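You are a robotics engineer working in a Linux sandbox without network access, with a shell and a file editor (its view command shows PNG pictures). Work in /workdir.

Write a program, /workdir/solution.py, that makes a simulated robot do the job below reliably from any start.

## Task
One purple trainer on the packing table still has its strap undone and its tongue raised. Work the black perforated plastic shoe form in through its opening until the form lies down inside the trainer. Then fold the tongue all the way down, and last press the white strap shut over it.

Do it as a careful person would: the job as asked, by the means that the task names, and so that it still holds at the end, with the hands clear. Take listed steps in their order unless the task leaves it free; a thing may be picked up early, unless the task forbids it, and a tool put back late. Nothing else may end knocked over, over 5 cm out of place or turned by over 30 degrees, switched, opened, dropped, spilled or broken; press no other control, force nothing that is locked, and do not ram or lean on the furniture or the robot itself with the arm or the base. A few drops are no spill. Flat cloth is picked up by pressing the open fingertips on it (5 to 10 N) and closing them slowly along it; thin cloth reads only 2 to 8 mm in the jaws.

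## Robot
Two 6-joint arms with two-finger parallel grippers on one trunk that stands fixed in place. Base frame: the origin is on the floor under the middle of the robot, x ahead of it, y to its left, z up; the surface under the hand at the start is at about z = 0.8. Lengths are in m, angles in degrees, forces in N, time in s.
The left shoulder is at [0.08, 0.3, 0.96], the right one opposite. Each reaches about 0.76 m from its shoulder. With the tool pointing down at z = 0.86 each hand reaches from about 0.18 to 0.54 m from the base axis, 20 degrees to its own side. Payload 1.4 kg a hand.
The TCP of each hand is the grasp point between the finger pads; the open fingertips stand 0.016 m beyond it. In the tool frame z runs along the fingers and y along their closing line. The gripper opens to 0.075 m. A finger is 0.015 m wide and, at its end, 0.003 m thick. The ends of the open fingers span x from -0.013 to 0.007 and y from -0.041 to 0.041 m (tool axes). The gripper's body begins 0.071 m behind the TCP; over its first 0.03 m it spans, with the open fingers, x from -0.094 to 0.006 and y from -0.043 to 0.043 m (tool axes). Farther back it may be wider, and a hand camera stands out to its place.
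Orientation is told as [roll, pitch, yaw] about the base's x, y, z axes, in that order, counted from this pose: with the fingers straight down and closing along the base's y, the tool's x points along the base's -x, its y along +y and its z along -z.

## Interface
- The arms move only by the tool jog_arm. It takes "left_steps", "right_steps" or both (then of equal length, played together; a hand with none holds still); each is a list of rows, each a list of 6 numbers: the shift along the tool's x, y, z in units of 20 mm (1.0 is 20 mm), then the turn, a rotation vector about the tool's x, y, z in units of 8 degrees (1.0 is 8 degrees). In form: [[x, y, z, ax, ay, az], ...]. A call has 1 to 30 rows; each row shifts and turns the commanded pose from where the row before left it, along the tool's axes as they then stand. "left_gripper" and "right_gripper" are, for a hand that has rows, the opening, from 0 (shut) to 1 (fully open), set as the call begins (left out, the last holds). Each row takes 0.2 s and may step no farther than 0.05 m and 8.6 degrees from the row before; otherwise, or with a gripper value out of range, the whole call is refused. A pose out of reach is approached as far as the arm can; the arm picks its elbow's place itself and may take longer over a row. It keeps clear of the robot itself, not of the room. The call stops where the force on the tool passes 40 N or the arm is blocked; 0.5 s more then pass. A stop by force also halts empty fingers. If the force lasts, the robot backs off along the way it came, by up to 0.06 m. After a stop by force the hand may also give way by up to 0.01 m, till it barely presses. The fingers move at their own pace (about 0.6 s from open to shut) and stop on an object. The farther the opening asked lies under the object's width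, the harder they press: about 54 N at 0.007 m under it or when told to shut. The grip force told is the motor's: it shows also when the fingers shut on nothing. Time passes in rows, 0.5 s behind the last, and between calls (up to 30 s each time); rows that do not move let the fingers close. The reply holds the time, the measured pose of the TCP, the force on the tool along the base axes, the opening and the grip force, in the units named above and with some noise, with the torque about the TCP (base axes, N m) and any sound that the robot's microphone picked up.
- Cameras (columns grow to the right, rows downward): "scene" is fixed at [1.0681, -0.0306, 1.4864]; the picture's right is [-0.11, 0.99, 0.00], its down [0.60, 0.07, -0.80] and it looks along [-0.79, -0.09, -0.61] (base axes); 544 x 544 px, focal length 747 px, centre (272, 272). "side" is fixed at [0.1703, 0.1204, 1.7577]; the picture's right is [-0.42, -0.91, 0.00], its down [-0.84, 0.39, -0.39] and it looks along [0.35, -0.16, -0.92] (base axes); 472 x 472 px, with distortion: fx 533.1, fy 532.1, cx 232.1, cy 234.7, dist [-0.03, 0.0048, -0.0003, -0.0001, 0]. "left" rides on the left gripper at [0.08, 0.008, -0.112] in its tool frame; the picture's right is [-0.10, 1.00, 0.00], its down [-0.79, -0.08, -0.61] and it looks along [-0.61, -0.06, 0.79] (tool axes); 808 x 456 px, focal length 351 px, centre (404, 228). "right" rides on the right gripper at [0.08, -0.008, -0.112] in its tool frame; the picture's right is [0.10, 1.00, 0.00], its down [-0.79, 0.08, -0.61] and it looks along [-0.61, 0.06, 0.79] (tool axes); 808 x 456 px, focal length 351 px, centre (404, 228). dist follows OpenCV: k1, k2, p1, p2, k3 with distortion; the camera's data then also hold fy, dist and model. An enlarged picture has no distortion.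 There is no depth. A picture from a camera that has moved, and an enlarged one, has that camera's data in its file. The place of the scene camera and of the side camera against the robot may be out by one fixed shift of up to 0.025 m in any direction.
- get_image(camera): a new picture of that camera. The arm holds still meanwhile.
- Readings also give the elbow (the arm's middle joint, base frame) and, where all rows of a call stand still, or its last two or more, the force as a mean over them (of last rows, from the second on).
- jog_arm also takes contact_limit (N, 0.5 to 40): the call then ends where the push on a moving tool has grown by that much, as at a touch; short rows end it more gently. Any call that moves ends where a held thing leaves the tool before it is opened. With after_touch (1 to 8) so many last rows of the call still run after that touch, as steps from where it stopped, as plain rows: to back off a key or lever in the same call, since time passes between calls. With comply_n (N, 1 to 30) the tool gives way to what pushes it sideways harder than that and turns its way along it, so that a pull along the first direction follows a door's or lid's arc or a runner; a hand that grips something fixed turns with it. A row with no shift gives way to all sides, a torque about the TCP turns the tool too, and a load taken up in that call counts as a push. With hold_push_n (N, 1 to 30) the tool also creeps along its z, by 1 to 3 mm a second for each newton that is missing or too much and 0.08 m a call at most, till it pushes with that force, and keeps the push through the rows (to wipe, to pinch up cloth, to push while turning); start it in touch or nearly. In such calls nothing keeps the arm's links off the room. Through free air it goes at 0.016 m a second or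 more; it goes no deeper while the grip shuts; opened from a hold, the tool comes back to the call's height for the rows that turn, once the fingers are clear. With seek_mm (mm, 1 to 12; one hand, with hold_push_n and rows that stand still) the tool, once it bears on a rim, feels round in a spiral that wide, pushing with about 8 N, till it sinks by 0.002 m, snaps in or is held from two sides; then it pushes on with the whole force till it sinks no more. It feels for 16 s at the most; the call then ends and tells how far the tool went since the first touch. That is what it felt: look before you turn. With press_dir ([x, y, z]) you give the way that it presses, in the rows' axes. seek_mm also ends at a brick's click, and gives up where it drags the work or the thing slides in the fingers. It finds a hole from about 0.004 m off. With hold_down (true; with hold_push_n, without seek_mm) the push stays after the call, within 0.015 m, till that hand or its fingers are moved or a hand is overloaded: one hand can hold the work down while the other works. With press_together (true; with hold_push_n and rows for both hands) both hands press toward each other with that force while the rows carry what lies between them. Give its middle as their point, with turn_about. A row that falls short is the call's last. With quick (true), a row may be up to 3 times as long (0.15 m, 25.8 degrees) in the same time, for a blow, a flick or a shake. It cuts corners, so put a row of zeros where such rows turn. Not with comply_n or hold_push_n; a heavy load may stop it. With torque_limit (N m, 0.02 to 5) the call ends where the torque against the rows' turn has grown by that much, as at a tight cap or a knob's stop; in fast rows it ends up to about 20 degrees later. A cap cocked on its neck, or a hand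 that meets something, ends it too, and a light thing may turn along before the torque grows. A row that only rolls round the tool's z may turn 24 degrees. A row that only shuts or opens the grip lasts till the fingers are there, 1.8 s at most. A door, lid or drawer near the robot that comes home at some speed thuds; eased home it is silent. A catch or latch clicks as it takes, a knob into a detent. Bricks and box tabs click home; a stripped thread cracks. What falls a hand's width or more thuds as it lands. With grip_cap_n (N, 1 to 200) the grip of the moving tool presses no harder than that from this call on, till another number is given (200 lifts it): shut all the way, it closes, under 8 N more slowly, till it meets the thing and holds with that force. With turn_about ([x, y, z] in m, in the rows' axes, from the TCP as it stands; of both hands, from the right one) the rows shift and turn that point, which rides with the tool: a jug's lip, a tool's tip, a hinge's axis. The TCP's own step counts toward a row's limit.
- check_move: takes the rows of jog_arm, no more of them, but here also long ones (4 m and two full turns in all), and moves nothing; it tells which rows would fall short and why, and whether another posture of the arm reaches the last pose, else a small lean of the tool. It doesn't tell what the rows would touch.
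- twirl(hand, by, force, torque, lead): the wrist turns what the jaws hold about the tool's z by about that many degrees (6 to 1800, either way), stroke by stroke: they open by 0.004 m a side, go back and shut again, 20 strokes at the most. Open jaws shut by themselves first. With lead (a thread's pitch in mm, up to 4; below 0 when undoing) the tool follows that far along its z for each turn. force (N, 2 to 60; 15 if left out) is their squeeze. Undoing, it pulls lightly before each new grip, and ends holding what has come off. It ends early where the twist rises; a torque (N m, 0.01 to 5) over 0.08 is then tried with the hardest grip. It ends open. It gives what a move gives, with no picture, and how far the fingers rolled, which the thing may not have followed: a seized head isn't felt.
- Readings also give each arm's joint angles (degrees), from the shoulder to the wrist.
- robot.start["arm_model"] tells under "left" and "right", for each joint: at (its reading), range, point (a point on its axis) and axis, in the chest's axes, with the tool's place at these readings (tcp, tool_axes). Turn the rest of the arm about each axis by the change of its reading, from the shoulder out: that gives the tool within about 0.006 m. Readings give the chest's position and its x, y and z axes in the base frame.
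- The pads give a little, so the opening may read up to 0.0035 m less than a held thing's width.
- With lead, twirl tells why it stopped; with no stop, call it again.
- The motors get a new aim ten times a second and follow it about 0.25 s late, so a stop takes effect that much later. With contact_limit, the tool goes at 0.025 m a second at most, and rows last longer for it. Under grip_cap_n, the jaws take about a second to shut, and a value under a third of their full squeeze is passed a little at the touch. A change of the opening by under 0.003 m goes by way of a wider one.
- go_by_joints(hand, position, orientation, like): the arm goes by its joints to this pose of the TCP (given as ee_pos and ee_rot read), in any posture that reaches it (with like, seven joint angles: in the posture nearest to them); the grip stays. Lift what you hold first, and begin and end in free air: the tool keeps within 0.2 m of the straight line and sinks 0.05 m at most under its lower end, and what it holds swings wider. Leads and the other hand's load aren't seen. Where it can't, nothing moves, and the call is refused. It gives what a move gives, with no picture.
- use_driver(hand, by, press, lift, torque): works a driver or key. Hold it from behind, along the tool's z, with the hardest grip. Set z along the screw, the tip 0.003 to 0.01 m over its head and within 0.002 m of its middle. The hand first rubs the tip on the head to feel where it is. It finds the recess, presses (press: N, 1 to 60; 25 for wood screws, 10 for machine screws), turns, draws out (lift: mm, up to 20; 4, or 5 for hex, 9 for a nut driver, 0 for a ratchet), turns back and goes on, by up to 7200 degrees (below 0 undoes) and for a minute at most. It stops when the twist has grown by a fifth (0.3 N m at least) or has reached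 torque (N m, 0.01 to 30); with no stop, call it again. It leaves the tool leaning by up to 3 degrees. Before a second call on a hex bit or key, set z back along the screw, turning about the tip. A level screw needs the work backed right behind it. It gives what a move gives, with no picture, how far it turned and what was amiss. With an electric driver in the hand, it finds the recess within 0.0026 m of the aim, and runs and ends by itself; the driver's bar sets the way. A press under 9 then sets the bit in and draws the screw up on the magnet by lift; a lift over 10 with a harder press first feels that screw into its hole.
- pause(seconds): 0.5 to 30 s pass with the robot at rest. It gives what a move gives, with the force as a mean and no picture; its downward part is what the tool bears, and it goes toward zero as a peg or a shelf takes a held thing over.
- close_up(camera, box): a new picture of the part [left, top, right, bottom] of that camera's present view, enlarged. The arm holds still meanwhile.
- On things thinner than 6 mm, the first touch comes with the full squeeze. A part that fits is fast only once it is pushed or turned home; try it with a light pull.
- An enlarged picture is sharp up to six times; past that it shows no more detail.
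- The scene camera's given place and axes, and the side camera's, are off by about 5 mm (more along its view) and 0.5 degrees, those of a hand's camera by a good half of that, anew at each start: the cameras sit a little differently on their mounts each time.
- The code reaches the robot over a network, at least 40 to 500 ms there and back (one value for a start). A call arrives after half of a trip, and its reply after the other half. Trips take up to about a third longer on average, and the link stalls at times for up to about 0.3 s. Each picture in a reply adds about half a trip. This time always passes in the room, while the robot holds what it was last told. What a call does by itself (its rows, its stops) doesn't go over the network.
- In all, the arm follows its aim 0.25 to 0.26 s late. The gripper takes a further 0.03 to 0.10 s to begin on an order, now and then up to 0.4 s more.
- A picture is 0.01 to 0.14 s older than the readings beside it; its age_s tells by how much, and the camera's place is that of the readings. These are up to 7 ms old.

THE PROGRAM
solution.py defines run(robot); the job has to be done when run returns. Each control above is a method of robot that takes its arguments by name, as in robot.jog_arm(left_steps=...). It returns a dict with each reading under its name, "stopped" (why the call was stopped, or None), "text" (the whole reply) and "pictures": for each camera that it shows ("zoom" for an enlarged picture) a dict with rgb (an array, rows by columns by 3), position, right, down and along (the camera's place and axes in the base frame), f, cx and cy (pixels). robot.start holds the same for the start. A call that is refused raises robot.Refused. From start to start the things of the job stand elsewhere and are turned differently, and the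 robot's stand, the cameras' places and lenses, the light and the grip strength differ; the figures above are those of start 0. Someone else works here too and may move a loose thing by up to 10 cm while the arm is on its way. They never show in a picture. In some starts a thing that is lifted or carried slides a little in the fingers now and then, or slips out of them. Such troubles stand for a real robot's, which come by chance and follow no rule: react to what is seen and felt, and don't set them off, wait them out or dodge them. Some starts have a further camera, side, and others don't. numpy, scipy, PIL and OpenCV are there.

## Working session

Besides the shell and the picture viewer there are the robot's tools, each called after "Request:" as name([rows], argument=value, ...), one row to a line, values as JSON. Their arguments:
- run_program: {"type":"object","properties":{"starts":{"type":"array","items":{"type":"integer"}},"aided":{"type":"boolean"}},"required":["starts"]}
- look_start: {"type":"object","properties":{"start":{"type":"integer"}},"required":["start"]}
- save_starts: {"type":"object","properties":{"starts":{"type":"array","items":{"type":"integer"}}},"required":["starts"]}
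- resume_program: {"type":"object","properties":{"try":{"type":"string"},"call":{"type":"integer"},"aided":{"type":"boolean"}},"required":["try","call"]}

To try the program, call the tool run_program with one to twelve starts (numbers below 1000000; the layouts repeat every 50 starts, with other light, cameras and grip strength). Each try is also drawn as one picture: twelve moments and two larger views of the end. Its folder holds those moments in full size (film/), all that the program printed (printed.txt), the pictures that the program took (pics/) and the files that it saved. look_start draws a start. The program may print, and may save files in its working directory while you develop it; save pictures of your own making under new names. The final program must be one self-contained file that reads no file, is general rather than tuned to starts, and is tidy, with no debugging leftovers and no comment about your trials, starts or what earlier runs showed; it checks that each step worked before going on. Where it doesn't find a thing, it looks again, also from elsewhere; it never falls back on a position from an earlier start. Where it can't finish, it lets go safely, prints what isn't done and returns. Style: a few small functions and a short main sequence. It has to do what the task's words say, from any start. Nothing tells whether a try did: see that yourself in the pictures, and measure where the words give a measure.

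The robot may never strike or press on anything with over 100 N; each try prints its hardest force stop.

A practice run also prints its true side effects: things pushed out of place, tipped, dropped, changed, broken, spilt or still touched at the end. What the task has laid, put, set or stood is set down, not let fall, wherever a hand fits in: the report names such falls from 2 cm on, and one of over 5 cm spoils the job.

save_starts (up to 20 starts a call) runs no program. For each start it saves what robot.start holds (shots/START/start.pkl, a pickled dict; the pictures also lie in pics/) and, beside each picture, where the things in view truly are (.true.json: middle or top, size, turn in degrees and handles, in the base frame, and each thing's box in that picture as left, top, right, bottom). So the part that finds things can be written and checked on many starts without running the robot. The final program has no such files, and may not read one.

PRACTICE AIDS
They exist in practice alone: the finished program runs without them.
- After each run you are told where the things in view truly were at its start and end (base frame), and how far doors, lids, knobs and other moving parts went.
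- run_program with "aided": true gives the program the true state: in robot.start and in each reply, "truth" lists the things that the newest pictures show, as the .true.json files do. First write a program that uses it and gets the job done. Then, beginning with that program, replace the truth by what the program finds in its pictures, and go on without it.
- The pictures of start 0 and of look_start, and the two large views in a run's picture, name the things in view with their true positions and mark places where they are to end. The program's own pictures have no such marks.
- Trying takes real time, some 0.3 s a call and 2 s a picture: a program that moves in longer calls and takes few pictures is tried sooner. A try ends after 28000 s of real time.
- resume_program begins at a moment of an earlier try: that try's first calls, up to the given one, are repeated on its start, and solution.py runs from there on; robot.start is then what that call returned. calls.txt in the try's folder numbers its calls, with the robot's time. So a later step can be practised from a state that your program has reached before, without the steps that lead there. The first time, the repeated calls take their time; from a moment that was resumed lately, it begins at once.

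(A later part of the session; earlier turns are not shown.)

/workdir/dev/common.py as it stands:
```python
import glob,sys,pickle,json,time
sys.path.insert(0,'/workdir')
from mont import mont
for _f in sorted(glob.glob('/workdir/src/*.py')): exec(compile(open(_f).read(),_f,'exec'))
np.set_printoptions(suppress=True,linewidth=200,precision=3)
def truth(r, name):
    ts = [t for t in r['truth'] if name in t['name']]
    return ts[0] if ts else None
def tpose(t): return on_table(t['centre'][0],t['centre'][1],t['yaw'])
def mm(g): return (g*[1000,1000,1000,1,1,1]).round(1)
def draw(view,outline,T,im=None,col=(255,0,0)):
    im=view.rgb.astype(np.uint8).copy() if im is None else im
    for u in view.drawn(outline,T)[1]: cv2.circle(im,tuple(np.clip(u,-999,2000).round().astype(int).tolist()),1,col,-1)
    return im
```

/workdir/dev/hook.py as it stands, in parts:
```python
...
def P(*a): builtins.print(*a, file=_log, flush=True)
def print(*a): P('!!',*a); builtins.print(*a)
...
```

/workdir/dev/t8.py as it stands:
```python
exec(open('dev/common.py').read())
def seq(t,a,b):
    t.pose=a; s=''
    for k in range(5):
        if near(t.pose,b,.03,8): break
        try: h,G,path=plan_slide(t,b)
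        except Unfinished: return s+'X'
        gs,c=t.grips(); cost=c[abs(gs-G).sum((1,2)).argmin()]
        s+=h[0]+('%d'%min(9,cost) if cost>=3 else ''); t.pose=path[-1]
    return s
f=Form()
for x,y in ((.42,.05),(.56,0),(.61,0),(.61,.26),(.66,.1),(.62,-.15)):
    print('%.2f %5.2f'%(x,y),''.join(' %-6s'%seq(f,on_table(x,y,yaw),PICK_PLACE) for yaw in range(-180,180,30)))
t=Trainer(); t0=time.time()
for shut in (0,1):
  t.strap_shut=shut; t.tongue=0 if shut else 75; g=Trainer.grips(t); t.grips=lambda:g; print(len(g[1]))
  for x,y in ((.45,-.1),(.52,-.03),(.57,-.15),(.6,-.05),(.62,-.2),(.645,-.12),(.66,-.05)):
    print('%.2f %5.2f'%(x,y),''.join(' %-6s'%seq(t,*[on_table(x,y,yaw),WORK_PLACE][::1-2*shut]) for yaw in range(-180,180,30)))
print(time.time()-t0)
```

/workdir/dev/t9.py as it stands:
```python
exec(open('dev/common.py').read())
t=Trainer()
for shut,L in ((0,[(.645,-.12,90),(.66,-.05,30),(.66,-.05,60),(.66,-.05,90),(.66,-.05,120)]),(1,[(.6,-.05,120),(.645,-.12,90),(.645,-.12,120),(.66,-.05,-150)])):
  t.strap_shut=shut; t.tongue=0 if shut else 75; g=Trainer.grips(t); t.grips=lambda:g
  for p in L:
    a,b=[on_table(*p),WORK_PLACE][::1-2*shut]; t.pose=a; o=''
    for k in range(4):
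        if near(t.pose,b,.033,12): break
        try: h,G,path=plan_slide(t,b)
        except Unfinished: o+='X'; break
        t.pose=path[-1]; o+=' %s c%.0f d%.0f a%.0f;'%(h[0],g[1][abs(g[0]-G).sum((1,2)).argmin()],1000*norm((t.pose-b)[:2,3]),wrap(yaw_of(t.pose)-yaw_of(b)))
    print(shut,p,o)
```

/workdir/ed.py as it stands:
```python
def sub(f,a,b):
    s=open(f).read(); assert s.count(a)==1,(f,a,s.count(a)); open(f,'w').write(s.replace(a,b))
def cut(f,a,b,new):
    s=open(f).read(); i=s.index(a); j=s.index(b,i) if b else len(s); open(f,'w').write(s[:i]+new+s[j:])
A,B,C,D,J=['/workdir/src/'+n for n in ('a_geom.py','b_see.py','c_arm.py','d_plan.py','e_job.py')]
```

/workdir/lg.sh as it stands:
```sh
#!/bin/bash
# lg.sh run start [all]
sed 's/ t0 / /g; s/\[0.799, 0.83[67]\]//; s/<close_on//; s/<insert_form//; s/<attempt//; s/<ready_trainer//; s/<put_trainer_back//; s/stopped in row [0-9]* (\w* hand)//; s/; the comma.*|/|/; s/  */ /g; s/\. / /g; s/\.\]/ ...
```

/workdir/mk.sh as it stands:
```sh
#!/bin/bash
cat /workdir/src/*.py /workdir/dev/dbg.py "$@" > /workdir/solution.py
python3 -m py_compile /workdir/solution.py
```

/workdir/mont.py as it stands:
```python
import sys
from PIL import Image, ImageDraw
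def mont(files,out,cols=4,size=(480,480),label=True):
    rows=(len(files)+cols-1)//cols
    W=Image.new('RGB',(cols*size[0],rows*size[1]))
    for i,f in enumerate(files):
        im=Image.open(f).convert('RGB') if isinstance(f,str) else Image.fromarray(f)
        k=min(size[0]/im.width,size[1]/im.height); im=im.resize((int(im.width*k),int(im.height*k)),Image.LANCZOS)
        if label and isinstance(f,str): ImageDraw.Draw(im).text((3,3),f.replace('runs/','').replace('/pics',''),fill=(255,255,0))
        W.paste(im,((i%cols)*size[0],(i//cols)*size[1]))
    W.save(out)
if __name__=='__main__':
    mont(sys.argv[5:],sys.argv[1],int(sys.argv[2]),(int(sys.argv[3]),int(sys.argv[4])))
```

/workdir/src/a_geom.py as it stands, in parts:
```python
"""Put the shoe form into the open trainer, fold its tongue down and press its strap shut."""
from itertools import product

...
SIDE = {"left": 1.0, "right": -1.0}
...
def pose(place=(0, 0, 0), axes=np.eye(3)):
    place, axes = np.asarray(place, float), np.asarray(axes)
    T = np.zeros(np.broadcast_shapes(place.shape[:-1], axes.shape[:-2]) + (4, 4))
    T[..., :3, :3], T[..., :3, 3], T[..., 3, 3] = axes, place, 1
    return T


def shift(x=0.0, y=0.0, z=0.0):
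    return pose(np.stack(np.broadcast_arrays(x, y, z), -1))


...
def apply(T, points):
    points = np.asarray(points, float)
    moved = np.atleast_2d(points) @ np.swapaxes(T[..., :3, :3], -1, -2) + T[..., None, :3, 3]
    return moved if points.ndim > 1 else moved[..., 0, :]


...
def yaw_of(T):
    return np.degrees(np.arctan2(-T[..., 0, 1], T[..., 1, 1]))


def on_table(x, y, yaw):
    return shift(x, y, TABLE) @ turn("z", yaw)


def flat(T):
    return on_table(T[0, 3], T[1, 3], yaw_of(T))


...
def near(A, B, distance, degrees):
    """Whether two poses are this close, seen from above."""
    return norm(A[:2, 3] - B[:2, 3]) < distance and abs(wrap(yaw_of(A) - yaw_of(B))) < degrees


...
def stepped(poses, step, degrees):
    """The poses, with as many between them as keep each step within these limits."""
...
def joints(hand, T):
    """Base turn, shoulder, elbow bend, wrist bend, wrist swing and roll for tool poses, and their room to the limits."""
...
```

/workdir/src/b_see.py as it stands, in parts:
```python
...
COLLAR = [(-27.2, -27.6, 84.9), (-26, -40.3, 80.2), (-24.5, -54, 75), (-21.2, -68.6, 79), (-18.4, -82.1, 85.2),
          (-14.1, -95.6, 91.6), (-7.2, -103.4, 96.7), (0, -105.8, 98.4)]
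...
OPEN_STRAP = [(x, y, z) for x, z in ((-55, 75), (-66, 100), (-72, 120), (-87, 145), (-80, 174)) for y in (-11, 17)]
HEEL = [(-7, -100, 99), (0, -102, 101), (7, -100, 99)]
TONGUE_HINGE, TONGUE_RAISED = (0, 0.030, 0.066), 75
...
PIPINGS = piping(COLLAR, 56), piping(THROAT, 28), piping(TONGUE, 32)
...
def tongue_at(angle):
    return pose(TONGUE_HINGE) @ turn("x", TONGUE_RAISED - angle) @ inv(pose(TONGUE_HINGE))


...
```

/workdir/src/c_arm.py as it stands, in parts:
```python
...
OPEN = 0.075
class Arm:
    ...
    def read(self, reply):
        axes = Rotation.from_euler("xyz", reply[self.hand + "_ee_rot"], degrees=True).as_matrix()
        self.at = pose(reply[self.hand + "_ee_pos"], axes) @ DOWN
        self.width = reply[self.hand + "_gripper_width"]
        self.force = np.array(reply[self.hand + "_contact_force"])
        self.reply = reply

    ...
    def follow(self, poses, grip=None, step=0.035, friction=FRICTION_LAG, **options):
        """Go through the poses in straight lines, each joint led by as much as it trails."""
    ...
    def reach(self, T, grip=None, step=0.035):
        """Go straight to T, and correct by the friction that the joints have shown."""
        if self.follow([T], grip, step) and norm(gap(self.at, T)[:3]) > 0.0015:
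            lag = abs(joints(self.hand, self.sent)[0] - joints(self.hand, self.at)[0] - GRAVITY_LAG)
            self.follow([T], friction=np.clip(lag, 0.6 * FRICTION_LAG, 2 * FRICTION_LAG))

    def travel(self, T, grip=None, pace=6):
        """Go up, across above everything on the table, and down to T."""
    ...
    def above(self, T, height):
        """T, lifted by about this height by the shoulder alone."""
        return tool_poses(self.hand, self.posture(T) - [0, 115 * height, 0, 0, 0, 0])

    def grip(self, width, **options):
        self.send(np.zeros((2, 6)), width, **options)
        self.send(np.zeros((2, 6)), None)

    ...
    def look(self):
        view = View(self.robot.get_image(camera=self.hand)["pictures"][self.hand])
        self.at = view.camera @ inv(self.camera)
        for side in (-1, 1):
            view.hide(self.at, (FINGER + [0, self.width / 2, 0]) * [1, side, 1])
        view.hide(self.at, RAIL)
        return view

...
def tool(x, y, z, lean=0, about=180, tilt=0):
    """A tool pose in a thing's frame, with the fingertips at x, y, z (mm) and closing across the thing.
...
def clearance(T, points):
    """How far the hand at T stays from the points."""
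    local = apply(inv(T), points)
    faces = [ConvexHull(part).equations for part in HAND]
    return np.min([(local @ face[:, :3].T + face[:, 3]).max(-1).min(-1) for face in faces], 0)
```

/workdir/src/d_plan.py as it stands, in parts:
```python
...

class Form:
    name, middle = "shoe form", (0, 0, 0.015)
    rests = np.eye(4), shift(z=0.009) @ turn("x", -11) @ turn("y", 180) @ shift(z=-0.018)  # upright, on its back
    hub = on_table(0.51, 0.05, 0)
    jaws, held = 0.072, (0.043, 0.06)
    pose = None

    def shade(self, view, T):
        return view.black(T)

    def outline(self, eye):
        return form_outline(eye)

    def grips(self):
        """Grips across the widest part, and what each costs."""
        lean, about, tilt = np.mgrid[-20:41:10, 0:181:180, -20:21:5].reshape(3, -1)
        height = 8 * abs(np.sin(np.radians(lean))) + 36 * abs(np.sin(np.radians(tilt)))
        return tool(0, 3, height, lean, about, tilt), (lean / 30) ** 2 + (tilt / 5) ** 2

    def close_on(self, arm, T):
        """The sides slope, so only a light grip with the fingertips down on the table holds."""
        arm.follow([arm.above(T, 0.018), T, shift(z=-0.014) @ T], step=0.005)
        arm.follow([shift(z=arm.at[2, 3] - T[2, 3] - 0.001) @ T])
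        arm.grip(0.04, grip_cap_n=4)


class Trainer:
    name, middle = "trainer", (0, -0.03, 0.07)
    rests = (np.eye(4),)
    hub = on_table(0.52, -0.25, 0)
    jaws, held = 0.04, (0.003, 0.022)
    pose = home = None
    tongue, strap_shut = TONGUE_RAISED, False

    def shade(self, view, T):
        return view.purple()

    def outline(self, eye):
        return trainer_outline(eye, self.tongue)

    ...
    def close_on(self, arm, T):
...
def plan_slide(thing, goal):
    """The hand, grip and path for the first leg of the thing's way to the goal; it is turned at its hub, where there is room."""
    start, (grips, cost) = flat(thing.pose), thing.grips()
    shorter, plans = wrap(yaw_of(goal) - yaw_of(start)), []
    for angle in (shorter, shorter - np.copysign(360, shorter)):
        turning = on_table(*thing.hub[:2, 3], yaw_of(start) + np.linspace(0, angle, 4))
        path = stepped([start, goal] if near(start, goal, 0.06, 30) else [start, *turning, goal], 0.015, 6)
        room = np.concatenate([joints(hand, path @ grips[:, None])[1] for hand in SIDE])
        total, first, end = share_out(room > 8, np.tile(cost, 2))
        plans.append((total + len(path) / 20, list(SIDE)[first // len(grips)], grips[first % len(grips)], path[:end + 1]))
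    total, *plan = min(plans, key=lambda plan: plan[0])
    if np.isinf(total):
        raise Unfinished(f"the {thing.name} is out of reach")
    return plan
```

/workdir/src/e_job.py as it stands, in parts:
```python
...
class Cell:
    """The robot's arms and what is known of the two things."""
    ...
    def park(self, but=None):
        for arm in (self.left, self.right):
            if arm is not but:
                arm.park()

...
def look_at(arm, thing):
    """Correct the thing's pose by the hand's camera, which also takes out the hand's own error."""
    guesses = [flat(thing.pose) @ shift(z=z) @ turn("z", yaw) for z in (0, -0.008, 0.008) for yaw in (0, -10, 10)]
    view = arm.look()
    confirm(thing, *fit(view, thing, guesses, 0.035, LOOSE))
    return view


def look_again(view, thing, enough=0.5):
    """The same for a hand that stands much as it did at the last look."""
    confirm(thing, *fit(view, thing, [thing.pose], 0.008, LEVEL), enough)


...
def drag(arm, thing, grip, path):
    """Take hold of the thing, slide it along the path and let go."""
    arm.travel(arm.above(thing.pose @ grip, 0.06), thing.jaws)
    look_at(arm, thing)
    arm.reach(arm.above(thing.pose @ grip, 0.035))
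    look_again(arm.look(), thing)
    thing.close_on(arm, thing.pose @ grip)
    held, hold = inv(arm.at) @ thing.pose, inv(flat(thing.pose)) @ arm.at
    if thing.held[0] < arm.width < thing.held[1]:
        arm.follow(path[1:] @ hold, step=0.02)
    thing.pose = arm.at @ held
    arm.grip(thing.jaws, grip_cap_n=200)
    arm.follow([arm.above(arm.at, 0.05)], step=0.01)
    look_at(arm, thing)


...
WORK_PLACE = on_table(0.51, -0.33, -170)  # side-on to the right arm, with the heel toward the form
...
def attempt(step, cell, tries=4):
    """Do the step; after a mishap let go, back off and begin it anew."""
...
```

```bash
cd /workdir && cat > dev/t10.py <<'E'
exec(open('dev/common.py').read())
t=Trainer(); t.strap_shut=1; t.tongue=0
for askew in (-20,-10,0,10,20):
  print('askew',askew)
  for y in range(-80,-31,8):
    lean=np.arange(0,66,5); side=1; about=180
    rim_x, rim_y, rim_z = np.transpose(COLLAR[::-1])
    grips = tool(side * (2 - np.interp(y, rim_y, rim_x)), y, np.interp(y, rim_y, rim_z) - 12, lean, about + side * y / 7, askew + side * 12)
    print(y,(1000*clearance(grips,apply(tongue_at(0), PIPINGS[2][0]))).round(),(1000*clearance(grips,np.array(HEEL)/1000)).round())
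print((apply(tongue_at(0), PIPINGS[2][0])*1000).round()[::3])
E
python3 dev/t10.py
```

```text
askew -20
-80 [ 33.  31.  29.  26.  24.  20.  17.  14.  10.   6.   2.  -2.  -6. -10.] [-11.  -8.  -5.  -2.   1.   4.   7.   9.  12.  14.  17.  19.  21.  23.]
-72 [ 25.  23.  21.  18.  15.  12.   9.   5.   2.  -2.  -6.  -9. -11. -14.] [-9. -5. -2.  2.  6.  9. 12. 16. 19. 22. 25. 27. 29. 31.]
-64 [ 18.  16.  13.  10.   7.   4.   1.  -2.  -5.  -9. -11. -13. -15. -17.] [-6. -2.  2.  7. 11. 15. 19. 22. 26. 29. 32. 35. 38. 40.]
-56 [ 11.   8.   5.   2.  -0.  -3.  -6.  -8. -11. -12. -15. -15. -17. -19.] [-3.  2.  7. 12. 16. 21. 25. 29. 33. 37. 40. 43. 46. 48.]
-48 [  4.   1.  -1.  -3.  -6.  -7. -10. -11. -13. -14. -15. -17. -17. -17.] [ 3.  9. 14. 19. 24. 29. 33. 37. 41. 45. 48. 51. 53. 55.]
-40 [ -3.  -5.  -6.  -9.  -9. -11. -13. -13. -14. -16. -14. -15. -13. -14.] [10. 16. 22. 27. 32. 37. 42. 46. 50. 53. 56. 59. 61. 62.]
-32 [ -9. -10. -12. -12. -13. -13. -12. -12. -11. -11. -11. -10. -10. -11.] [17. 24. 29. 35. 40. 45. 50. 54. 58. 61. 64. 66. 68. 69.]
askew -10
-80 [ 33.  30.  28.  25.  21.  18.  14.  10.   6.   2.  -2.  -7. -11. -14.] [-12.  -9.  -6.  -3.  -0.   3.   6.   9.  11.  14.  17.  19.  21.  23.]
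-72 [ 25.  23.  20.  17.  13.   9.   6.   2.  -2.  -6. -10. -12. -16. -18.] [-11.  -7.  -3.   1.   4.   8.  12.  15.  18.  22.  24.  27.  30.  32.]
-64 [ 18.  15.  12.   9.   5.   2.  -2.  -6.  -9. -12. -15. -17. -18. -21.] [-8. -4.  1.  5. 10. 14. 18. 22. 26. 29. 32. 35. 38. 40.]
-56 [ 11.   7.   4.   1.  -3.  -6.  -9. -12. -14. -17. -17. -20. -20. -22.] [-5.  0.  5. 10. 15. 20. 24. 29. 33. 37. 40. 43. 46. 48.]
-48 [  3.   0.  -3.  -6.  -9. -11. -13. -15. -16. -18. -19. -19. -18. -19.] [ 1.  7. 12. 17. 22. 27. 32. 37. 41. 45. 48. 51. 54. 56.]
-40 [ -4.  -6.  -8. -11. -12. -15. -15. -17. -17. -16. -14. -15. -13. -15.] [ 8. 14. 20. 25. 31. 36. 40. 45. 49. 53. 56. 59. 61. 63.]
-32 [-10. -12. -14. -14. -16. -15. -13. -12. -11. -12. -11. -10. -10. -11.] [15. 21. 27. 33. 39. 44. 49. 53. 57. 61. 64. 66. 68. 70.]
askew 0
-80 [ 33.  30.  27.  23.  19.  15.  11.   7.   2.  -2.  -7. -11. -15. -18.] [-14. -10.  -7.  -4.  -1.   2.   5.   8.  11.  14.  17.  19.  21.  23.]
-72 [ 25.  22.  19.  15.  11.   7.   3.  -1.  -6. -10. -14. -17. -19. -21.] [-12.  -8.  -4.   0.   4.   8.  11.  15.  18.  21.  24.  27.  30.  32.]
-64 [ 18.  15.  11.   7.   3.  -1.  -5.  -9. -13. -16. -18. -21. -23. -24.] [-10.  -5.  -0.   4.   9.  13.  17.  21.  25.  29.  32.  35.  38.  40.]
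-56 [ 11.   7.   3.  -1.  -5.  -8. -12. -15. -18. -21. -22. -23. -23. -23.] [-7. -2.  4.  9. 14. 19. 24. 28. 32. 36. 40. 43. 46. 49.]
-48 [  3.  -0.  -4.  -7. -11. -13. -17. -19. -20. -22. -21. -20. -18. -18.] [-2.  4. 10. 16. 21. 27. 31. 36. 40. 44. 48. 51. 54. 56.]
-40 [ -4.  -7. -10. -13. -15. -18. -18. -20. -18. -16. -15. -15. -14. -15.] [ 5. 11. 17. 23. 29. 35. 40. 44. 49. 52. 56. 59. 61. 63.]
-32 [-11. -13. -16. -17. -18. -16. -14. -12. -11. -12. -11. -10. -11. -12.] [12. 18. 25. 31. 37. 42. 48. 52. 57. 60. 64. 66. 69. 70.]
askew 10
-80 [ 33.  29.  26.  22.  18.  13.   9.   4.  -1.  -6. -10. -15. -19. -19.] [-16. -12.  -9.  -5.  -1.   2.   5.   8.  11.  14.  17.  19.  21.  24.]
-72 [ 25.  22.  18.  14.  10.   5.   1.  -4.  -8. -13. -17. -21. -23. -25.] [-14. -10.  -6.  -1.   3.   7.  11.  15.  18.  21.  24.  27.  30.  32.]
-64 [ 18.  14.  10.   6.   2.  -3.  -7. -11. -16. -19. -22. -25. -27. -25.] [-12.  -7.  -2.   3.   8.  13.  17.  21.  25.  29.  32.  35.  38.  41.]
-56 [ 11.   7.   3.  -2.  -6. -10. -14. -19. -22. -24. -26. -24. -23. -22.] [-9. -4.  2.  7. 13. 18. 23. 28. 32. 36. 40. 43. 46. 49.]
-48 [  3.  -1.  -4.  -8. -12. -16. -19. -22. -23. -23. -21. -20. -18. -18.] [-4.  2.  8. 14. 20. 25. 31. 36. 40. 44. 48. 51. 54. 56.]
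-40 [ -4.  -8. -11. -15. -18. -20. -22. -20. -18. -17. -15. -15. -14. -15.] [ 2.  9. 15. 21. 27. 33. 39. 44. 48. 52. 56. 59. 61. 63.]
-32 [-11. -15. -17. -19. -20. -18. -15. -13. -11. -12. -11. -10. -11. -12.] [ 9. 15. 22. 29. 35. 41. 46. 51. 56. 60. 64. 66. 69. 70.]
askew 20
-80 [ 33.  29.  25.  21.  16.  11.   7.   2.  -4.  -9. -14. -16. -17. -19.] [-17. -13. -10.  -6.  -2.   1.   5.   8.  11.  14.  17.  19.  21.  23.]
-72 [ 25.  21.  17.  13.   8.   4.  -1.  -6. -11. -16. -19. -21. -22. -24.] [-15. -11.  -7.  -2.   2.   7.  11.  15.  18.  21.  24.  27.  30.  32.]
-64 [ 18.  14.  10.   5.   1.  -4.  -9. -13. -18. -22. -24. -26. -27. -25.] [-13.  -8.  -3.   2.   7.  12.  17.  21.  25.  29.  32.  35.  38.  40.]
-56 [ 11.   6.   2.  -3.  -7. -12. -16. -21. -24. -26. -27. -24. -23. -22.] [-11.  -5.   1.   7.  12.  18.  23.  28.  33.  36.  40.  43.  46.  49.]
-48 [  3.  -1.  -5.  -9. -13. -18. -22. -25. -26. -23. -21. -20. -18. -18.] [-5.  1.  7. 13. 19. 25. 30. 35. 40. 44. 48. 51. 54. 56.]
-40 [ -4.  -8. -12. -16. -19. -23. -24. -21. -18. -17. -15. -15. -14. -15.] [ 1.  7. 14. 20. 26. 32. 38. 43. 48. 52. 56. 59. 61. 63.]
-32 [-11. -15. -19. -21. -23. -20. -17. -14. -11. -12. -11. -10. -11. -12.] [ 7. 14. 20. 27. 33. 40. 45. 51. 56. 60. 64. 66. 69. 70.]
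[[ 22.  23.  63.]
 [ 25.   6.  68.]
 [ 28. -13.  74.]
 [ 24. -26.  82.]
 [ 14. -31.  94.]
 [  2. -33.  99.]
 [-10. -32.  97.]
 [-22. -28.  86.]
 [-27. -18.  77.]
 [-26.  -0.  70.]
 [-23.  18.  64.]]
```

```bash
cd /workdir && ./lg.sh 035 17 | tail -32; tail -42 runs/035_start17/calls.txt | cut -c1-150; cat dev/lib.py; python3 -c "
import json
for t in json.load(open('shots/0/pics/000_scene.true.json')): print(t)" | cut -c1-260
```

```text
 see trainer .79 [6.9 -1.6 0 -1.3 -0.6 2.8]
228s r grip<grasp [1.9 0.7 -0.1] w8 F1 | shoe [.511 -.321] -172 t1 form [1 8 40] y3 t3 [.819 .861] tg -0 st 0.3 ci 1.0
233s r bring [2.1 -3.8 1.7] w8 F-1 | shoe [.515 -.244 .853] 115 t1 form [2 8 41] y3 t3 [.819 .862] tg -0 st 0.2 ci 0.9
236s r grip<bring [3.8 -3.5 1.9] w42 F1 | shoe [.513 -.242] 115 form [0 8 40] y3 t2 [.819 .86] tg -0 st -0.0
238s r bring [2.8 -0.5 1.2] w42 F-1 | shoe [.513 -.242] 115 form [0 8 40] y3 t2 [.819 .86] tg 0.5 st -0.0
 see trainer .83 [-0.5 -6 -1.5 -0.3 0.7 1.5]
 see trainer .83 [-5.4 -11.8 2.1 -1.9 2 1.7]
 see trainer .76 [-4.7 -7.5 1.2 -1.9 1.9 1.6]
252s r close_on<grasp [14.1 2.4 16.8] w42 F5 | shoe [.513 -.242] 115 form [0 8 40] y3 t2 [.819 .86] tg -0 st -0.0
!! put_trainer_back: a finger came down on the collar
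254s l grip<run [-2.9 -1.1 1.4] w75 F1 | 
257s r grip<run [15.4 2.3 16.2] w56 F4 | 
 see trainer .82 [-5.4 -9.2 1.5 -1.6 1.8 2.1]
 see trainer .75 [-5.3 -7.7 0.9 -1.6 1.7 1.7]
!! put_trainer_back: a finger came down on the collar
280s l grip<run [-3.1 -1.2 1.2] w75 F0 | 
282s r grip<run [15.3 2.3 17.7] w56 F4 | shoe [.512 -.242] 115 form [-0 7 40] y3 t2 [.819 .86] tg -0 st -0.0
296s r travel<grasp [3 -0.1 3 ] w43 F1 | shoe [.512 -.242] 115 form [0 8 40] y3 t2 [.819 .86] tg 0.2 st -0.0
 see trainer .87 [-2.6 -10.1 0.9 -1.7 1.4 1.7]
 see trainer .75 [-3.1 -8.7 0.7 -1.7 1.3 1.6]
302s r close_on<grasp [13.4 3.2 17.8] w42 F4 | shoe [.512 -.242] 115 form [0 8 40] y3 t2 [.819 .86] tg -0 st -0.0
!! put_trainer_back: a finger came down on the collar
304s l grip<run [-3 -1.2 1.2] w75 F-0 | 
307s r grip<run [14.8 2.5 17.7] w57 F3 | 
321s r travel<grasp [-0.6 -1.3 1.3] w42 F1 | shoe [.511 -.242] 115 form [-0 7 40] y3 t2 [.819 .86] tg 1.2 st -0.0
 see trainer .84 [-4.6 -9.5 2.2 -2.2 2 2.1]
 see trainer .71 [-5 -8.4 2.3 -2.2 1.9 2 ]
327s r close_on<grasp [13.4 3.1 18.1] w42 F5 | shoe [.511 -.242] 115 form [-0 7 40] y3 t2 [.819 .86] tg -0 st -0.0
!! put_trainer_back: a finger came down on the collar
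330s l grip<run [-3.1 -1.2 1.2] w75 F-0 | 
332s r grip<run [14.5 2.9 17.9] w57 F4 | shoe [.511 -.242] 115 form [0 8 40] y3 t2 [.819 .86] tg -0 st -0.0
!! Not done: put_trainer_back
95 247.3 s jog_arm
96 248.5 s jog_arm
97 248.9 s get_image
98 251.7 s jog_arm
99 253.0 s jog_arm
100 254.4 s jog_arm
101 255.9 s jog_arm
102 257.2 s jog_arm
103 264.2 s jog_arm
104 270.7 s jog_arm
105 271.1 s get_image
106 272.7 s jog_arm
107 273.8 s jog_arm
108 274.2 s get_image
109 276.9 s jog_arm
110 278.2 s jog_arm
111 279.5 s jog_arm
112 281.0 s jog_arm
113 282.3 s jog_arm
114 289.3 s jog_arm
115 295.7 s jog_arm
116 296.1 s get_image
117 297.7 s jog_arm
118 298.9 s jog_arm
119 299.3 s get_image
120 301.9 s jog_arm
121 303.2 s jog_arm
122 304.5 s jog_arm
123 306.1 s jog_arm
124 307.4 s jog_arm
125 314.3 s jog_arm
126 320.7 s jog_arm
127 321.1 s get_image
128 322.8 s jog_arm
129 323.9 s jog_arm
130 324.3 s get_image
131 327.0 s jog_arm
132 328.3 s jog_arm
133 329.6 s jog_arm
134 331.1 s jog_arm
135 332.5 s jog_arm
136 339.4 s jog_arm
def now(robot,name):
    for c in ('side','scene'):
        t=truth(robot.get_image(camera=c),name)
        if t: return tpose(t)
def approach(robot,a,name,plan,see,width):
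    for _ in range(3):
        A=now(robot,name); _,G,path=plan(A)
        a.travel(a.above(A@G,.05),width)
        if norm(gap(A,now(robot,name))[:3])<.005: break
    B=see(a,A,A); a.reach(a.above(B@G,.03)); B=see(a,B,A)
    a.follow([a.above(B@G,.018),B@G],step=.005); rep(a,'at '+name)
    return A,B,G,path
def carry(robot,a,name,plan,see,width,cap,lift):
    A,B,G,path=approach(robot,a,name,plan,see,width)
    a.grip(0,grip_cap_n=cap); a.grip(None); rep(a,'gripped'); save(a.look().rgb[:330,250:560])
    G=inv(A)@a.at
    a.follow([*(shift(z=lift)@path@G),path[-1]@G],step=.02); rep(a,'moved'); P(path[-1][:2,3],yaw_of(path[-1])); save(a.look().rgb[:330,250:560])
    a.grip(width); a.park()
def pic(R,n=''): save(R.look().rgb[:330,250:560],n)
def zz(robot,S,cams=('scene','side')):
    for c in cams: zoom(robot,apply(S,[0,-.02,.08]),c,rad=.11)
def pick(robot,R,G,cap):
    approach(robot,R,'form',lambda F:(0,G,0),seeform,.07)
    A=R.aim
    R.follow([shift(z=-.008)@A],step=.004); rep(R,'down z=%.1f'%(R.at[2,3]*1e3))
    R.follow([shift(z=R.at[2,3]-A[2,3]-.001)@A]); rep(R,'z=%.1f'%(R.at[2,3]*1e3))
    R.grip(0,grip_cap_n=cap); R.grip(None); rep(R,'gripped'); pic(R)
time_s
things
```

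```bash
cd /workdir && python3 -c "
import json
for t in json.load(open('shots/0/pics/000_scene.true.json'))['things']: print(t)" | cut -c1-230 | head -12; ls runs/035_start17/d*.png | tail -14; ls runs/035_start17; python3 mont.py pics/a.png 2 808 456 $(ls runs/035_start17/d*.png | tail -12 | head -4)
```

```text
{'name': 'small shoe form', 'centre': [0.459, 0.069, 0.818], 'size': [0.054, 0.106, 0.037], 'yaw': 46.0, 'tilt': 0, 'foot_top_z': [0.799, 0.836], 'box': [374, 401, 452, 464]}
{'name': 'small purple right trainer', 'centre': [0.567, -0.144, 0.852], 'size': [0.085, 0.231, 0.105], 'yaw': 160.0, 'tilt': 0, 'foot_top_z': [0.799, 0.904], 'box': [126, 423, 327, 544]}
{'name': 'shoe tongue', 'centre': [0.555, -0.175, 0.903], 'handles': [[0.552, -0.184, 0.927]], 'moves': 'turns', 'axis': [0.94, -0.35, 0.0], 'pivot': [0.556, -0.172, 0.866], 'now': 75.0, 'shut_open': [0.0, 75.0], 'box': [173, 384,
{'name': 'hook-and-loop strap', 'centre': [0.622, -0.168, 0.882], 'handles': [[0.628, -0.17, 0.9]], 'moves': 'turns', 'axis': [0.35, 0.94, 0.0], 'pivot': [0.602, -0.16, 0.86], 'now': 88.0, 'shut_open': [0.0, 88.0], 'box': [173, 47
{'name': 'outer side of the collar', 'centre': [0.552, -0.103, 0.871], 'moves': 'turns', 'axis': [-0.43, -0.9, -0.09], 'pivot': [0.545, -0.107, 0.856], 'now': -0.0, 'shut_open': [0.0, 28.0], 'box': [227, 427, 296, 464]}
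{'name': 'inner side of the collar', 'centre': [0.605, -0.122, 0.871], 'moves': 'turns', 'axis': [0.26, 0.96, 0.09], 'pivot': [0.607, -0.13, 0.856], 'now': -0.0, 'shut_open': [0.0, 28.0], 'box': [191, 462, 277, 504]}
{'name': 'strap end', 'centre': [0.641, -0.175, 0.936], 'moves': 'turns', 'axis': [0.35, 0.94, 0.0], 'pivot': [0.628, -0.17, 0.908], 'now': 70.4, 'shut_open': [0.0, 70.0], 'box': [157, 431, 192, 484]}
{'name': 'check card', 'centre': [0.73, 0.19, 0.8], 'size': [0.105, 0.074, 0.0], 'yaw': -88.0, 'tilt': 0, 'foot_top_z': [0.799, 0.8]}
{'name': 'outer side of the collar', 'centre': [0.765, -0.379, 0.871], 'moves': 'turns', 'axis': [-0.98, -0.16, 0.09], 'pivot': [0.771, -0.374, 0.856], 'now': -0.0, 'shut_open': [0.0, 28.0]}
{'name': 'inner side of the collar', 'centre': [0.77, -0.435, 0.871], 'moves': 'turns', 'axis': [1.0, -0.02, -0.09], 'pivot': [0.776, -0.439, 0.856], 'now': -0.0, 'shut_open': [0.0, 28.0]}
{'name': 'crepe rubber block', 'centre': [0.71, 0.06, 0.81], 'size': [0.06, 0.04, 0.022], 'yaw': -78.0, 'tilt': 0, 'foot_top_z': [0.799, 0.821]}
{'name': 'strap end', 'centre': [0.802, -0.373, 0.869], 'moves': 'turns', 'axis': [1.0, 0.07, 0.0], 'pivot': [0.804, -0.396, 0.89], 'now': -0.0, 'shut_open': [0.0, 70.0]}
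runs/035_start17/d14_iner.png
runs/035_start17/d15_iner.png
runs/035_start17/d16_iner.png
runs/035_start17/d17_iner.png
runs/035_start17/d18_iner.png
runs/035_start17/d19_iner.png
runs/035_start17/d20_iner.png
runs/035_start17/d21_iner.png
runs/035_start17/d22_iner.png
runs/035_start17/d23_iner.png
runs/035_start17/d24_iner.png
runs/035_start17/d25_iner.png
runs/035_start17/d26_iner.png
runs/035_start17/d27_iner.png
calls.txt
d01_iner.png
d02_iner.png
d03_iner.png
d04_iner.png
d05_iner.png
d06_form.png
d07_form.png
d08_form.png
d09_form.png
d10_form.png
d11_form.png
d12_form.png
d13_iner.png
d14_iner.png
d15_iner.png
d16_iner.png
d17_iner.png
d18_iner.png
d19_iner.png
d20_iner.png
d21_iner.png
d22_iner.png
d23_iner.png
d24_iner.png
d25_iner.png
d26_iner.png
d27_iner.png
film
film.png
log.txt
pics
printed.txt
solution.py
```

View /workdir/pics/a.png

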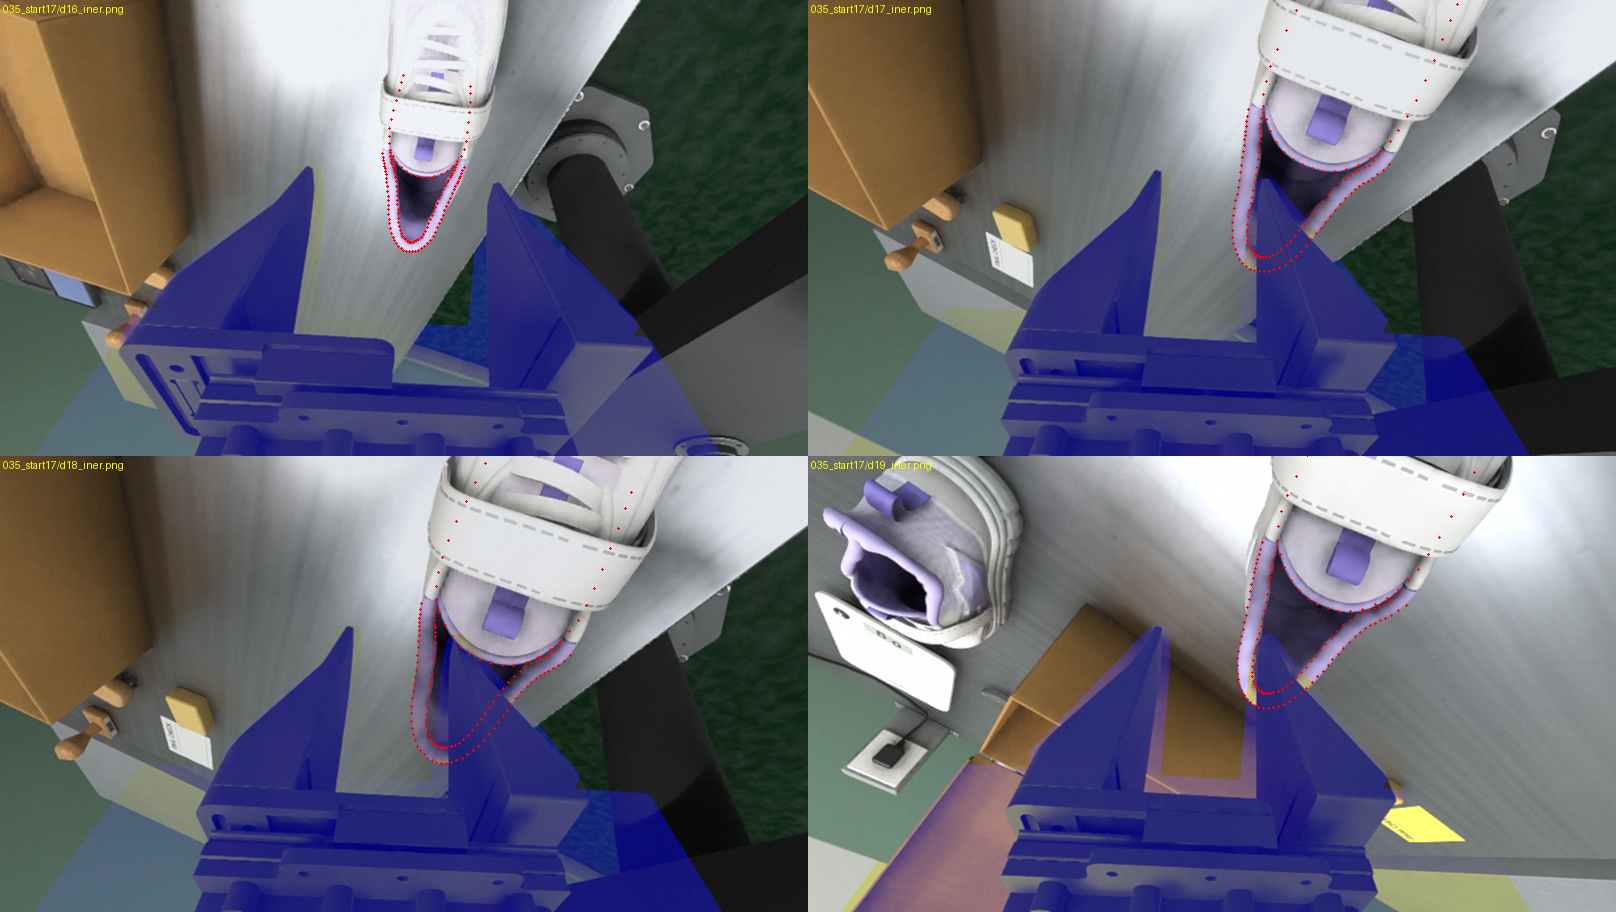

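```bash
cd /workdir && cat > e_.py <<'E'
from ed import *
cut(D,'''    def grips(self):
        """Pinches on the collar''','''    def close_on(self, arm, T):
        arm.follow([shift(z=0.025)''','''    def collar_pinches(self):
        """Pinches along either side of the collar that keep clear of tongue, strap and heel."""
        lean, about, askew, side, y = np.mgrid[0:56:5, 0:181:180, -25:26:5, -1:2:2, -80:-31:8].reshape(5, -1)
        rim_x, rim_y, rim_z = np.transpose(COLLAR[::-1])
        poses = tool(side * (2 - np.interp(y, rim_y, rim_x)), y, np.interp(y, rim_y, rim_z) - 12,
                     lean, about + side * y / 7, askew + side * np.where(about, 12, -12))
        others = np.array(HEEL if self.strap_shut else HEEL + OPEN_STRAP) / 1000
        free = clearance(poses, np.r_[apply(tongue_at(self.tongue), PIPINGS[2][0]), others])
        costs = ((lean - 20) / 20) ** 2 + (askew / 8) ** 2 + ((y + 52) / 25) ** 2 + (0.008 / np.maximum(free, 0.001)) ** 2
        return [Grip(T, 0.011, cost) for T, cost in zip(poses[free > 0.002], costs[free > 0.002])]

    def grips(self):
        """Pinches on the collar; for more reach also on the raised tongue, or grips across the collar of the shut trainer."""
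        grips = self.collar_pinches()
        if self.tongue == TONGUE_RAISED:
            grips += [Grip(tool(0, 42, 121, lean, 90 * side, 22 * side), 0.011, 7 + (lean / 20) ** 2)
                      for lean in range(-30, 31, 15) for side in (-1, 1)]
        if self.strap_shut:
            grips += [Grip(tool(0, -48, 62, lean, 180, tilt), 0.06, 1 + ((lean - 25) / 20) ** 2 + (tilt / 5) ** 2)
                      for lean in range(20, 61, 5) for tilt in range(-10, 11, 5)]
        return grips

''')
cut(D,'''        """Grips across the widest part''','''    def close_on''','''        """Grips across the widest part, with the lower fingertip on the table."""
        return [Grip(tool(0, 3, 0.13 * abs(lean) + 0.62 * abs(tilt), lean, about, tilt), 0.0515, (lean / 30) ** 2 + (tilt / 5) ** 2)
                for lean in range(-20, 41, 10) for about in (0, 180) for tilt in range(-20, 21, 5)]

''')
sub(D,"    jaws, held = 0.072, (0.043, 0.06)\n","")
sub(D,"    jaws, held = 0.04, (0.003, 0.022)\n","")
sub(D,"class Form:",'''Grip = namedtuple("Grip", "pose width cost")  # the tool's pose in the thing's frame, and the thing's width there


class Form:''')
sub(A,"from itertools import product","from collections import namedtuple\nfrom itertools import product")
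sub(D,"""    start, (grips, cost) = flat(thing.pose), thing.grips()
""","""    start, grips = flat(thing.pose), thing.grips()
    poses, _, costs = map(np.array, zip(*grips))
""")
sub(D,"path @ grips[:, None]","path @ poses[:, None]")
sub(D,"np.tile(cost, 2)","np.tile(costs, 2)")
cut(J,'''    arm.travel(arm.above(thing.pose @ grip, 0.06), thing.jaws)''','''    arm.follow([arm.above(arm.at, 0.05)]''','''    jaws = min(OPEN, grip.width + 0.03)
    arm.travel(arm.above(thing.pose @ grip.pose, 0.06), jaws)
    look_at(arm, thing)
    arm.reach(arm.above(thing.pose @ grip.pose, 0.035))
    look_again(arm.look(), thing)
    thing.close_on(arm, thing.pose @ grip.pose)
    held, hold = inv(arm.at) @ thing.pose, inv(flat(thing.pose)) @ arm.at
    if abs(arm.width - grip.width) < 0.009:
        arm.follow(path[1:] @ hold, step=0.02)
    thing.pose = arm.at @ held
    arm.grip(jaws, grip_cap_n=200)
''')
E
python3 e_.py; sed -i 's/g\[1\]\[abs(g\[0\]-G).sum((1,2)).argmin()\]/G.cost/' dev/t9.py; sed -i 's/gs,c=t.grips(); cost=.*/cost=G.cost/; s/print(len(g\[1\]))/print(len(g))/' dev/t8.py; python3 dev/t9.py; python3 dev/t8.py | tail -8
cat > dev/e20.py <<'E'
def run(robot):
    cell=Cell(robot); t=cell.trainer; t.tongue=0; t.strap_shut=True
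    for home in (on_table(.63,-.13,100),on_table(.52,-.25,60)):
        t.home=home
        attempt(put_trainer_back,cell,1)
    cell.park()
E
./mk.sh dev/hook.py dev/e20.py; sed -n 88,95p runs/035_start17/calls.txt
```

```text
0 (0.645, -0.12, 90)  r c7 d129 a-100; r c1 d0 a0;
0 (0.66, -0.05, 30) X
0 (0.66, -0.05, 60) X
0 (0.66, -0.05, 90)  r c8 d134 a-100; r c1 d0 a0;
0 (0.66, -0.05, 120) X
1 (0.6, -0.05, 120)  r c1 d101 a0; r c2 d0 a0;
1 (0.645, -0.12, 90)  r c1 d111 a0; r c2 d0 a0;
1 (0.645, -0.12, 120)  r c1 d111 a0; r c2 d0 a0;
1 (0.66, -0.05, -150)  r c2 d115 a0; r c2 d115 a0; r c2 d115 a0; r c2 d115 a0;
0.45 -0.10  r      r      r      r      r      r      rr     r      r      r      r      r     
0.52 -0.03  r      r      r      r      r      r      r3     rr     r      r      r      r     
0.57 -0.15  r      r      r      r      r      r      rr     rr     r      r      r      r     
0.60 -0.05  rr5    rl     r      r      r      r      rr     rrrrr  rr3    rr     rr     rr    
0.62 -0.20  r6     r      r      r      r      r      rr     rr3    rr     rr     rr     rr    
0.65 -0.12  rr9    r4     r      r      r      rr     rr4    rrrrr  rr3    rr     rr     rr3   
0.66 -0.05  rrrrr  rrrrr  r4     r      r      rr4    rr6    rrrrr  rr8    rr4    rr3    rr5   
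25.91249418258667
88 233.2 s jog_arm
89 234.7 s jog_arm
90 236.0 s jog_arm
91 238.1 s jog_arm
92 238.6 s get_image
93 245.3 s jog_arm
94 245.7 s get_image
95 247.3 s jog_arm
```

```bash
cd /workdir && cat > dev/t10.py <<'E'
exec(open('dev/common.py').read())
t=Trainer(); t.strap_shut=1; t.tongue=0; g=t.grips(); P=np.array([x.pose for x in g])
for p in ((.645,-.12,30),(.6,-.05,30),(.66,-.05,-150)):
    path=stepped([on_table(.52,-.25,p[2]),on_table(*p)],.015,6)
    for h in SIDE: print(p,h,joints(h,path@P[:,None])[1].max(0).round())
    t.pose=WORK_PLACE
    for k in range(3):
        h,G,pa=plan_slide(t,on_table(*p)); t.pose=pa[-1]; print(h,G.cost,t.pose[:2,3],yaw_of(t.pose),len(pa))
E
python3 dev/t10.py
```

```text
(0.645, -0.12, 30) left [-29. -27. -26. -26. -25. -25. -25. -25. -26. -27. -29. -30. -32. -35.]
(0.645, -0.12, 30) right [68. 66. 64. 63. 63. 62. 61. 60. 58. 55. 54. 49. 44. 31.]
right 1.0625 [ 0.568 -0.2  ] 30.000000000000018 39
right 1.0625 [ 0.568 -0.2  ] 29.999999999999993 14
right 1.0625 [ 0.568 -0.2  ] 29.999999999999993 14
(0.6, -0.05, 30) left [-29. -22. -16. -10.  -4.   2.   7.  12.  17.  21.  25.  29.  32.  35.  38.  40.]
(0.6, -0.05, 30) right [68. 66. 65. 63. 62. 61. 60. 59. 58. 57. 55. 52. 50. 50. 44. 38.]
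right 1.0 [ 0.552 -0.17 ] 30.000000000000018 40
right 2.0625 [ 0.568 -0.13 ] 29.999999999999993 19
right 2.0625 [ 0.568 -0.13 ] 29.999999999999993 22
(0.66, -0.05, -150) left [46. 50. 53. 56. 59. 61. 63. 65. 66. 67. 67. 67. 67. 66. 64. 63. 60. 58.]
(0.66, -0.05, -150) right [54. 53. 52. 51. 50. 49. 48. 47. 46. 45. 44. 43. 42. 42. 39. 39. 32. 19.]
right 2.4843033439113222 [ 0.594 -0.144] -150.0 22
right 2.4843033439113222 [ 0.594 -0.144] -150.0 22
right 2.4843033439113222 [ 0.594 -0.144] -150.0 22
```

Request:
resume_program(try="035_start17", call=92, aided=true)

```text
start 17: the program ran to its end; ended at 310 s after 33 calls; force stops 0; side effects: shoe p was pushed out of place; picture: runs/036_start17/film.png
truly, at the start (base frame, m): small shoe form middle [0.477, 0.036, 0.818], turned -75.0 degrees; small purple right trainer middle [0.586, -0.142, 0.852], turned 119.0 degrees; shoe tongue middle [0.557, -0.157, 0.903], turned to 75.0 degrees (shut 0.0, open 75.0); hook-and-loop strap middle [0.613, -0.195, 0.882], turned to 88.0 degrees (shut 0.0, open 88.0); strap end middle [0.622, -0.213, 0.936], turned to 70.4 degrees (shut 0.0, open 70.0); inner side of the collar middle [0.629, -0.15, 0.871], turned to -0.0 degrees (shut 0.0, open 28.0); outer side of the collar middle [0.602, -0.1, 0.871], turned to -0.0 degrees (shut 0.0, open 28.0); check card middle [0.73, 0.19, 0.8], turned -88.0 degrees; outer side of the collar middle [0.765, -0.379, 0.871], turned to -0.0 degrees (shut 0.0, open 28.0); crepe rubber block middle [0.71, 0.06, 0.81], turned -78.0 degrees; small purple left trainer middle [0.801, -0.405, 0.852], turned -86.0 degrees; top drawer middle [0.662, 0.58, 0.661], slid to 0.0 (shut 0.0, open 0.415)
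truly, at the end (base frame, m): small shoe form middle [0.511, -0.246, 0.84], turned 62.0 degrees; small purple right trainer middle [0.517, -0.251, 0.852], turned 58.0 degrees; shoe tongue middle [0.521, -0.253, 0.879], turned to 0.2 degrees (shut 0.0, open 75.0); hook-and-loop strap middle [0.506, -0.264, 0.883], turned to -0.0 degrees (shut 0.0, open 88.0); inner side of the collar middle [0.531, -0.292, 0.871], turned to -0.0 degrees (shut 0.0, open 28.0); strap end middle [0.531, -0.222, 0.869], turned to -0.0 degrees (shut 0.0, open 70.0); outer side of the collar middle [0.56, -0.244, 0.871], turned to -0.0 degrees (shut 0.0, open 28.0)
truly, parts that move: shoe tongue turns from 0 (shut) to 75 (open) degrees: 75 at the start, -0 to 75 on the way, 0.2 at the end; hook-and-loop strap turns from 0 (shut) to 88 (open) degrees: 88 at the start, -0 to 88 on the way, -0 at the end; strap end turns from 0 (shut) to 70 (open) degrees: 70.4 at the start, -0 to 70.4 on the way, -0 at the end; inner side of the collar turns from 0 (shut) to 28 (open) degrees: -0 at the start, -0 to 10.7 on the way, -0 at the end; outer side of the collar turns from 0 (shut) to 28 (open) degrees: -0 at the start, -0 to -0 on the way, -0 at the end; outer side of the collar turns from 0 (shut) to 28 (open) degrees: -0 at the start, -0 to -0 on the way, -0 at the end; top drawer slides from 0 (shut) to 415 (open) mm: 0 at the start, 0 to 0 on the way, 0 at the end; shoe box lid turns from 0 (shut) to 125 (open) degrees: 108 at the start, 108 to 108 on the way, 108 at the end
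```

```bash
cd /workdir && ./lg.sh 036 17
```

```text
 see trainer .86 [-6.2 -13 -0.2 0 -0 0.7]
258s r travel<drag [-0.2 -0.1 9.8] w75 F-0 | shoe [.513 -.242] 115 form [0 8 40] y3 t2 [.819 .86] tg 0.5 st -0.0
 see trainer .82 [6.1 -2.1 -5.4 -0.6 -0.1 2.6]
 see trainer .62 [14.4 6.8 -5.7 -0.7 0 1.1]
268s r grip<drag [0.5 0.4 10.3] w64 F3 | shoe [.513 -.242] 115 form [1 7 40] y3 t2 [.819 .86] tg 0.5 st -0.0
272s r drag<bring [-3.7 -2.6 3.7] w64 F0 | shoe [.611 -.136] 99 form [0 7 40] y3 t3 [.819 .861] tg 0.4 st -0.0
275s r grip<drag<bring [-1.7 -1.9 4.7] w75 F0 | shoe [.611 -.136] 99 form [0 7 40] y3 t2 [.819 .86] tg 0.3 st -0.0
 see trainer .97 [1.1 -4.6 -1 -0.9 0.2 2.1]
 see trainer .95 [-4 -8.1 0.9 -1.2 1 1.8]
 see trainer .81 [-3.6 -4.9 0.1 -1.2 0.9 1.6]
292s r grip<drag [-0.3 1.3 10.9] w67 F1 | shoe [.611 -.138] 99 form [1 7 40] y3 t2 [.819 .86] tg 0.3 st -0.0
297s r drag<bring [-8.5 0.1 0.5] w67 F-2 | shoe [.518 -.251] 58 form [1 8 40] y3 t3 [.819 .861] tg 0.2 st -0.0
300s r grip<drag<bring [-9.2 -0.5 0 ] w75 F-0 | shoe [.517 -.251] 58 form [1 8 40] y4 t2 [.819 .86] tg 0.2 st -0.0
 see trainer .88 [-1.8 -3.5 -3 -1.1 0.6 2.4]
```

```bash
cd /workdir && cat > e_.py <<'E'
from ed import *
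sub(D,"if near(start, goal, 0.06, 30) else","if abs(angle) < 30 else")
sub(D,"180, tilt), 0.06, 1 +","180, tilt), 0.063, 1 +")
E
python3 e_.py; python3 dev/t8.py; ./mk.sh dev/hook.py
```

```text
0.42  0.05  l      r      r      l      l      lr     ll     ll     ll     ll     ll     lr    
0.56  0.00  l      l      l      l      l      rl     ll     ll     ll     rl     rl     rl    
0.61  0.00  l9l    l      l      l      rl     rl     l9l    ll     ll     rl     rl     rl    
0.61  0.26  l4l    l      l      l      l      ll     l4l    ll     ll     ll     ll     ll    
0.66  0.10  l9l    l5     l      l      l5l    X      l9ll   llr    ll     ll     l5l    X     
0.62 -0.15  r5l    r4     r      rl     rl     rl     r5l    r5ll   rl     rl     rl     rl    
1457
0.45 -0.10  r      r      r      r      r      r      r      r      r      r      r      r     
0.52 -0.03  r      r      r      r      r      r      rr     rr     rr     rr     r      r     
0.57 -0.15  r      r      r      r      r      r      rr     rr     rr     r      r      r     
0.60 -0.05  lr     lr     r      r      r      r      rr     r6r    r6r    r6r    r4     r3r   
0.62 -0.20  r      r      r      r      r      r      rr     rr     rr     r      r      r     
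0.65 -0.12  r7     r3     r      r      r      r      rr     r9r    r6r    r7r    r7r    r5    
0.66 -0.05  l9r    l3r    r      r      r      rr     r5r    X      X      r7r    X      r9r   
505
0.45 -0.10  r      r      r      r      r      r      rr     r      r      r      r      r     
0.52 -0.03  r      r      r      r      r      r      r3     rl     r      r      r      r     
0.57 -0.15  r      r      r      r      r      r      rr     rr     r      r      r      r     
0.60 -0.05  rr5    r4     r      r      r      r      rr     rrl4   rr3    rr     rr     rr    
0.62 -0.20  r6     r      r      r      r      r      rr     rr3    rr     rr     rr     rr    
0.65 -0.12  r9     r6     r      r      r      rr     rr4    rr9    rr3    rr     rr     rr3   
0.66 -0.05  r9     rl9    r4     r      r      rr4    rr6    rr9    rr8    rr4    rr3    rr5   
22.957449436187744
```

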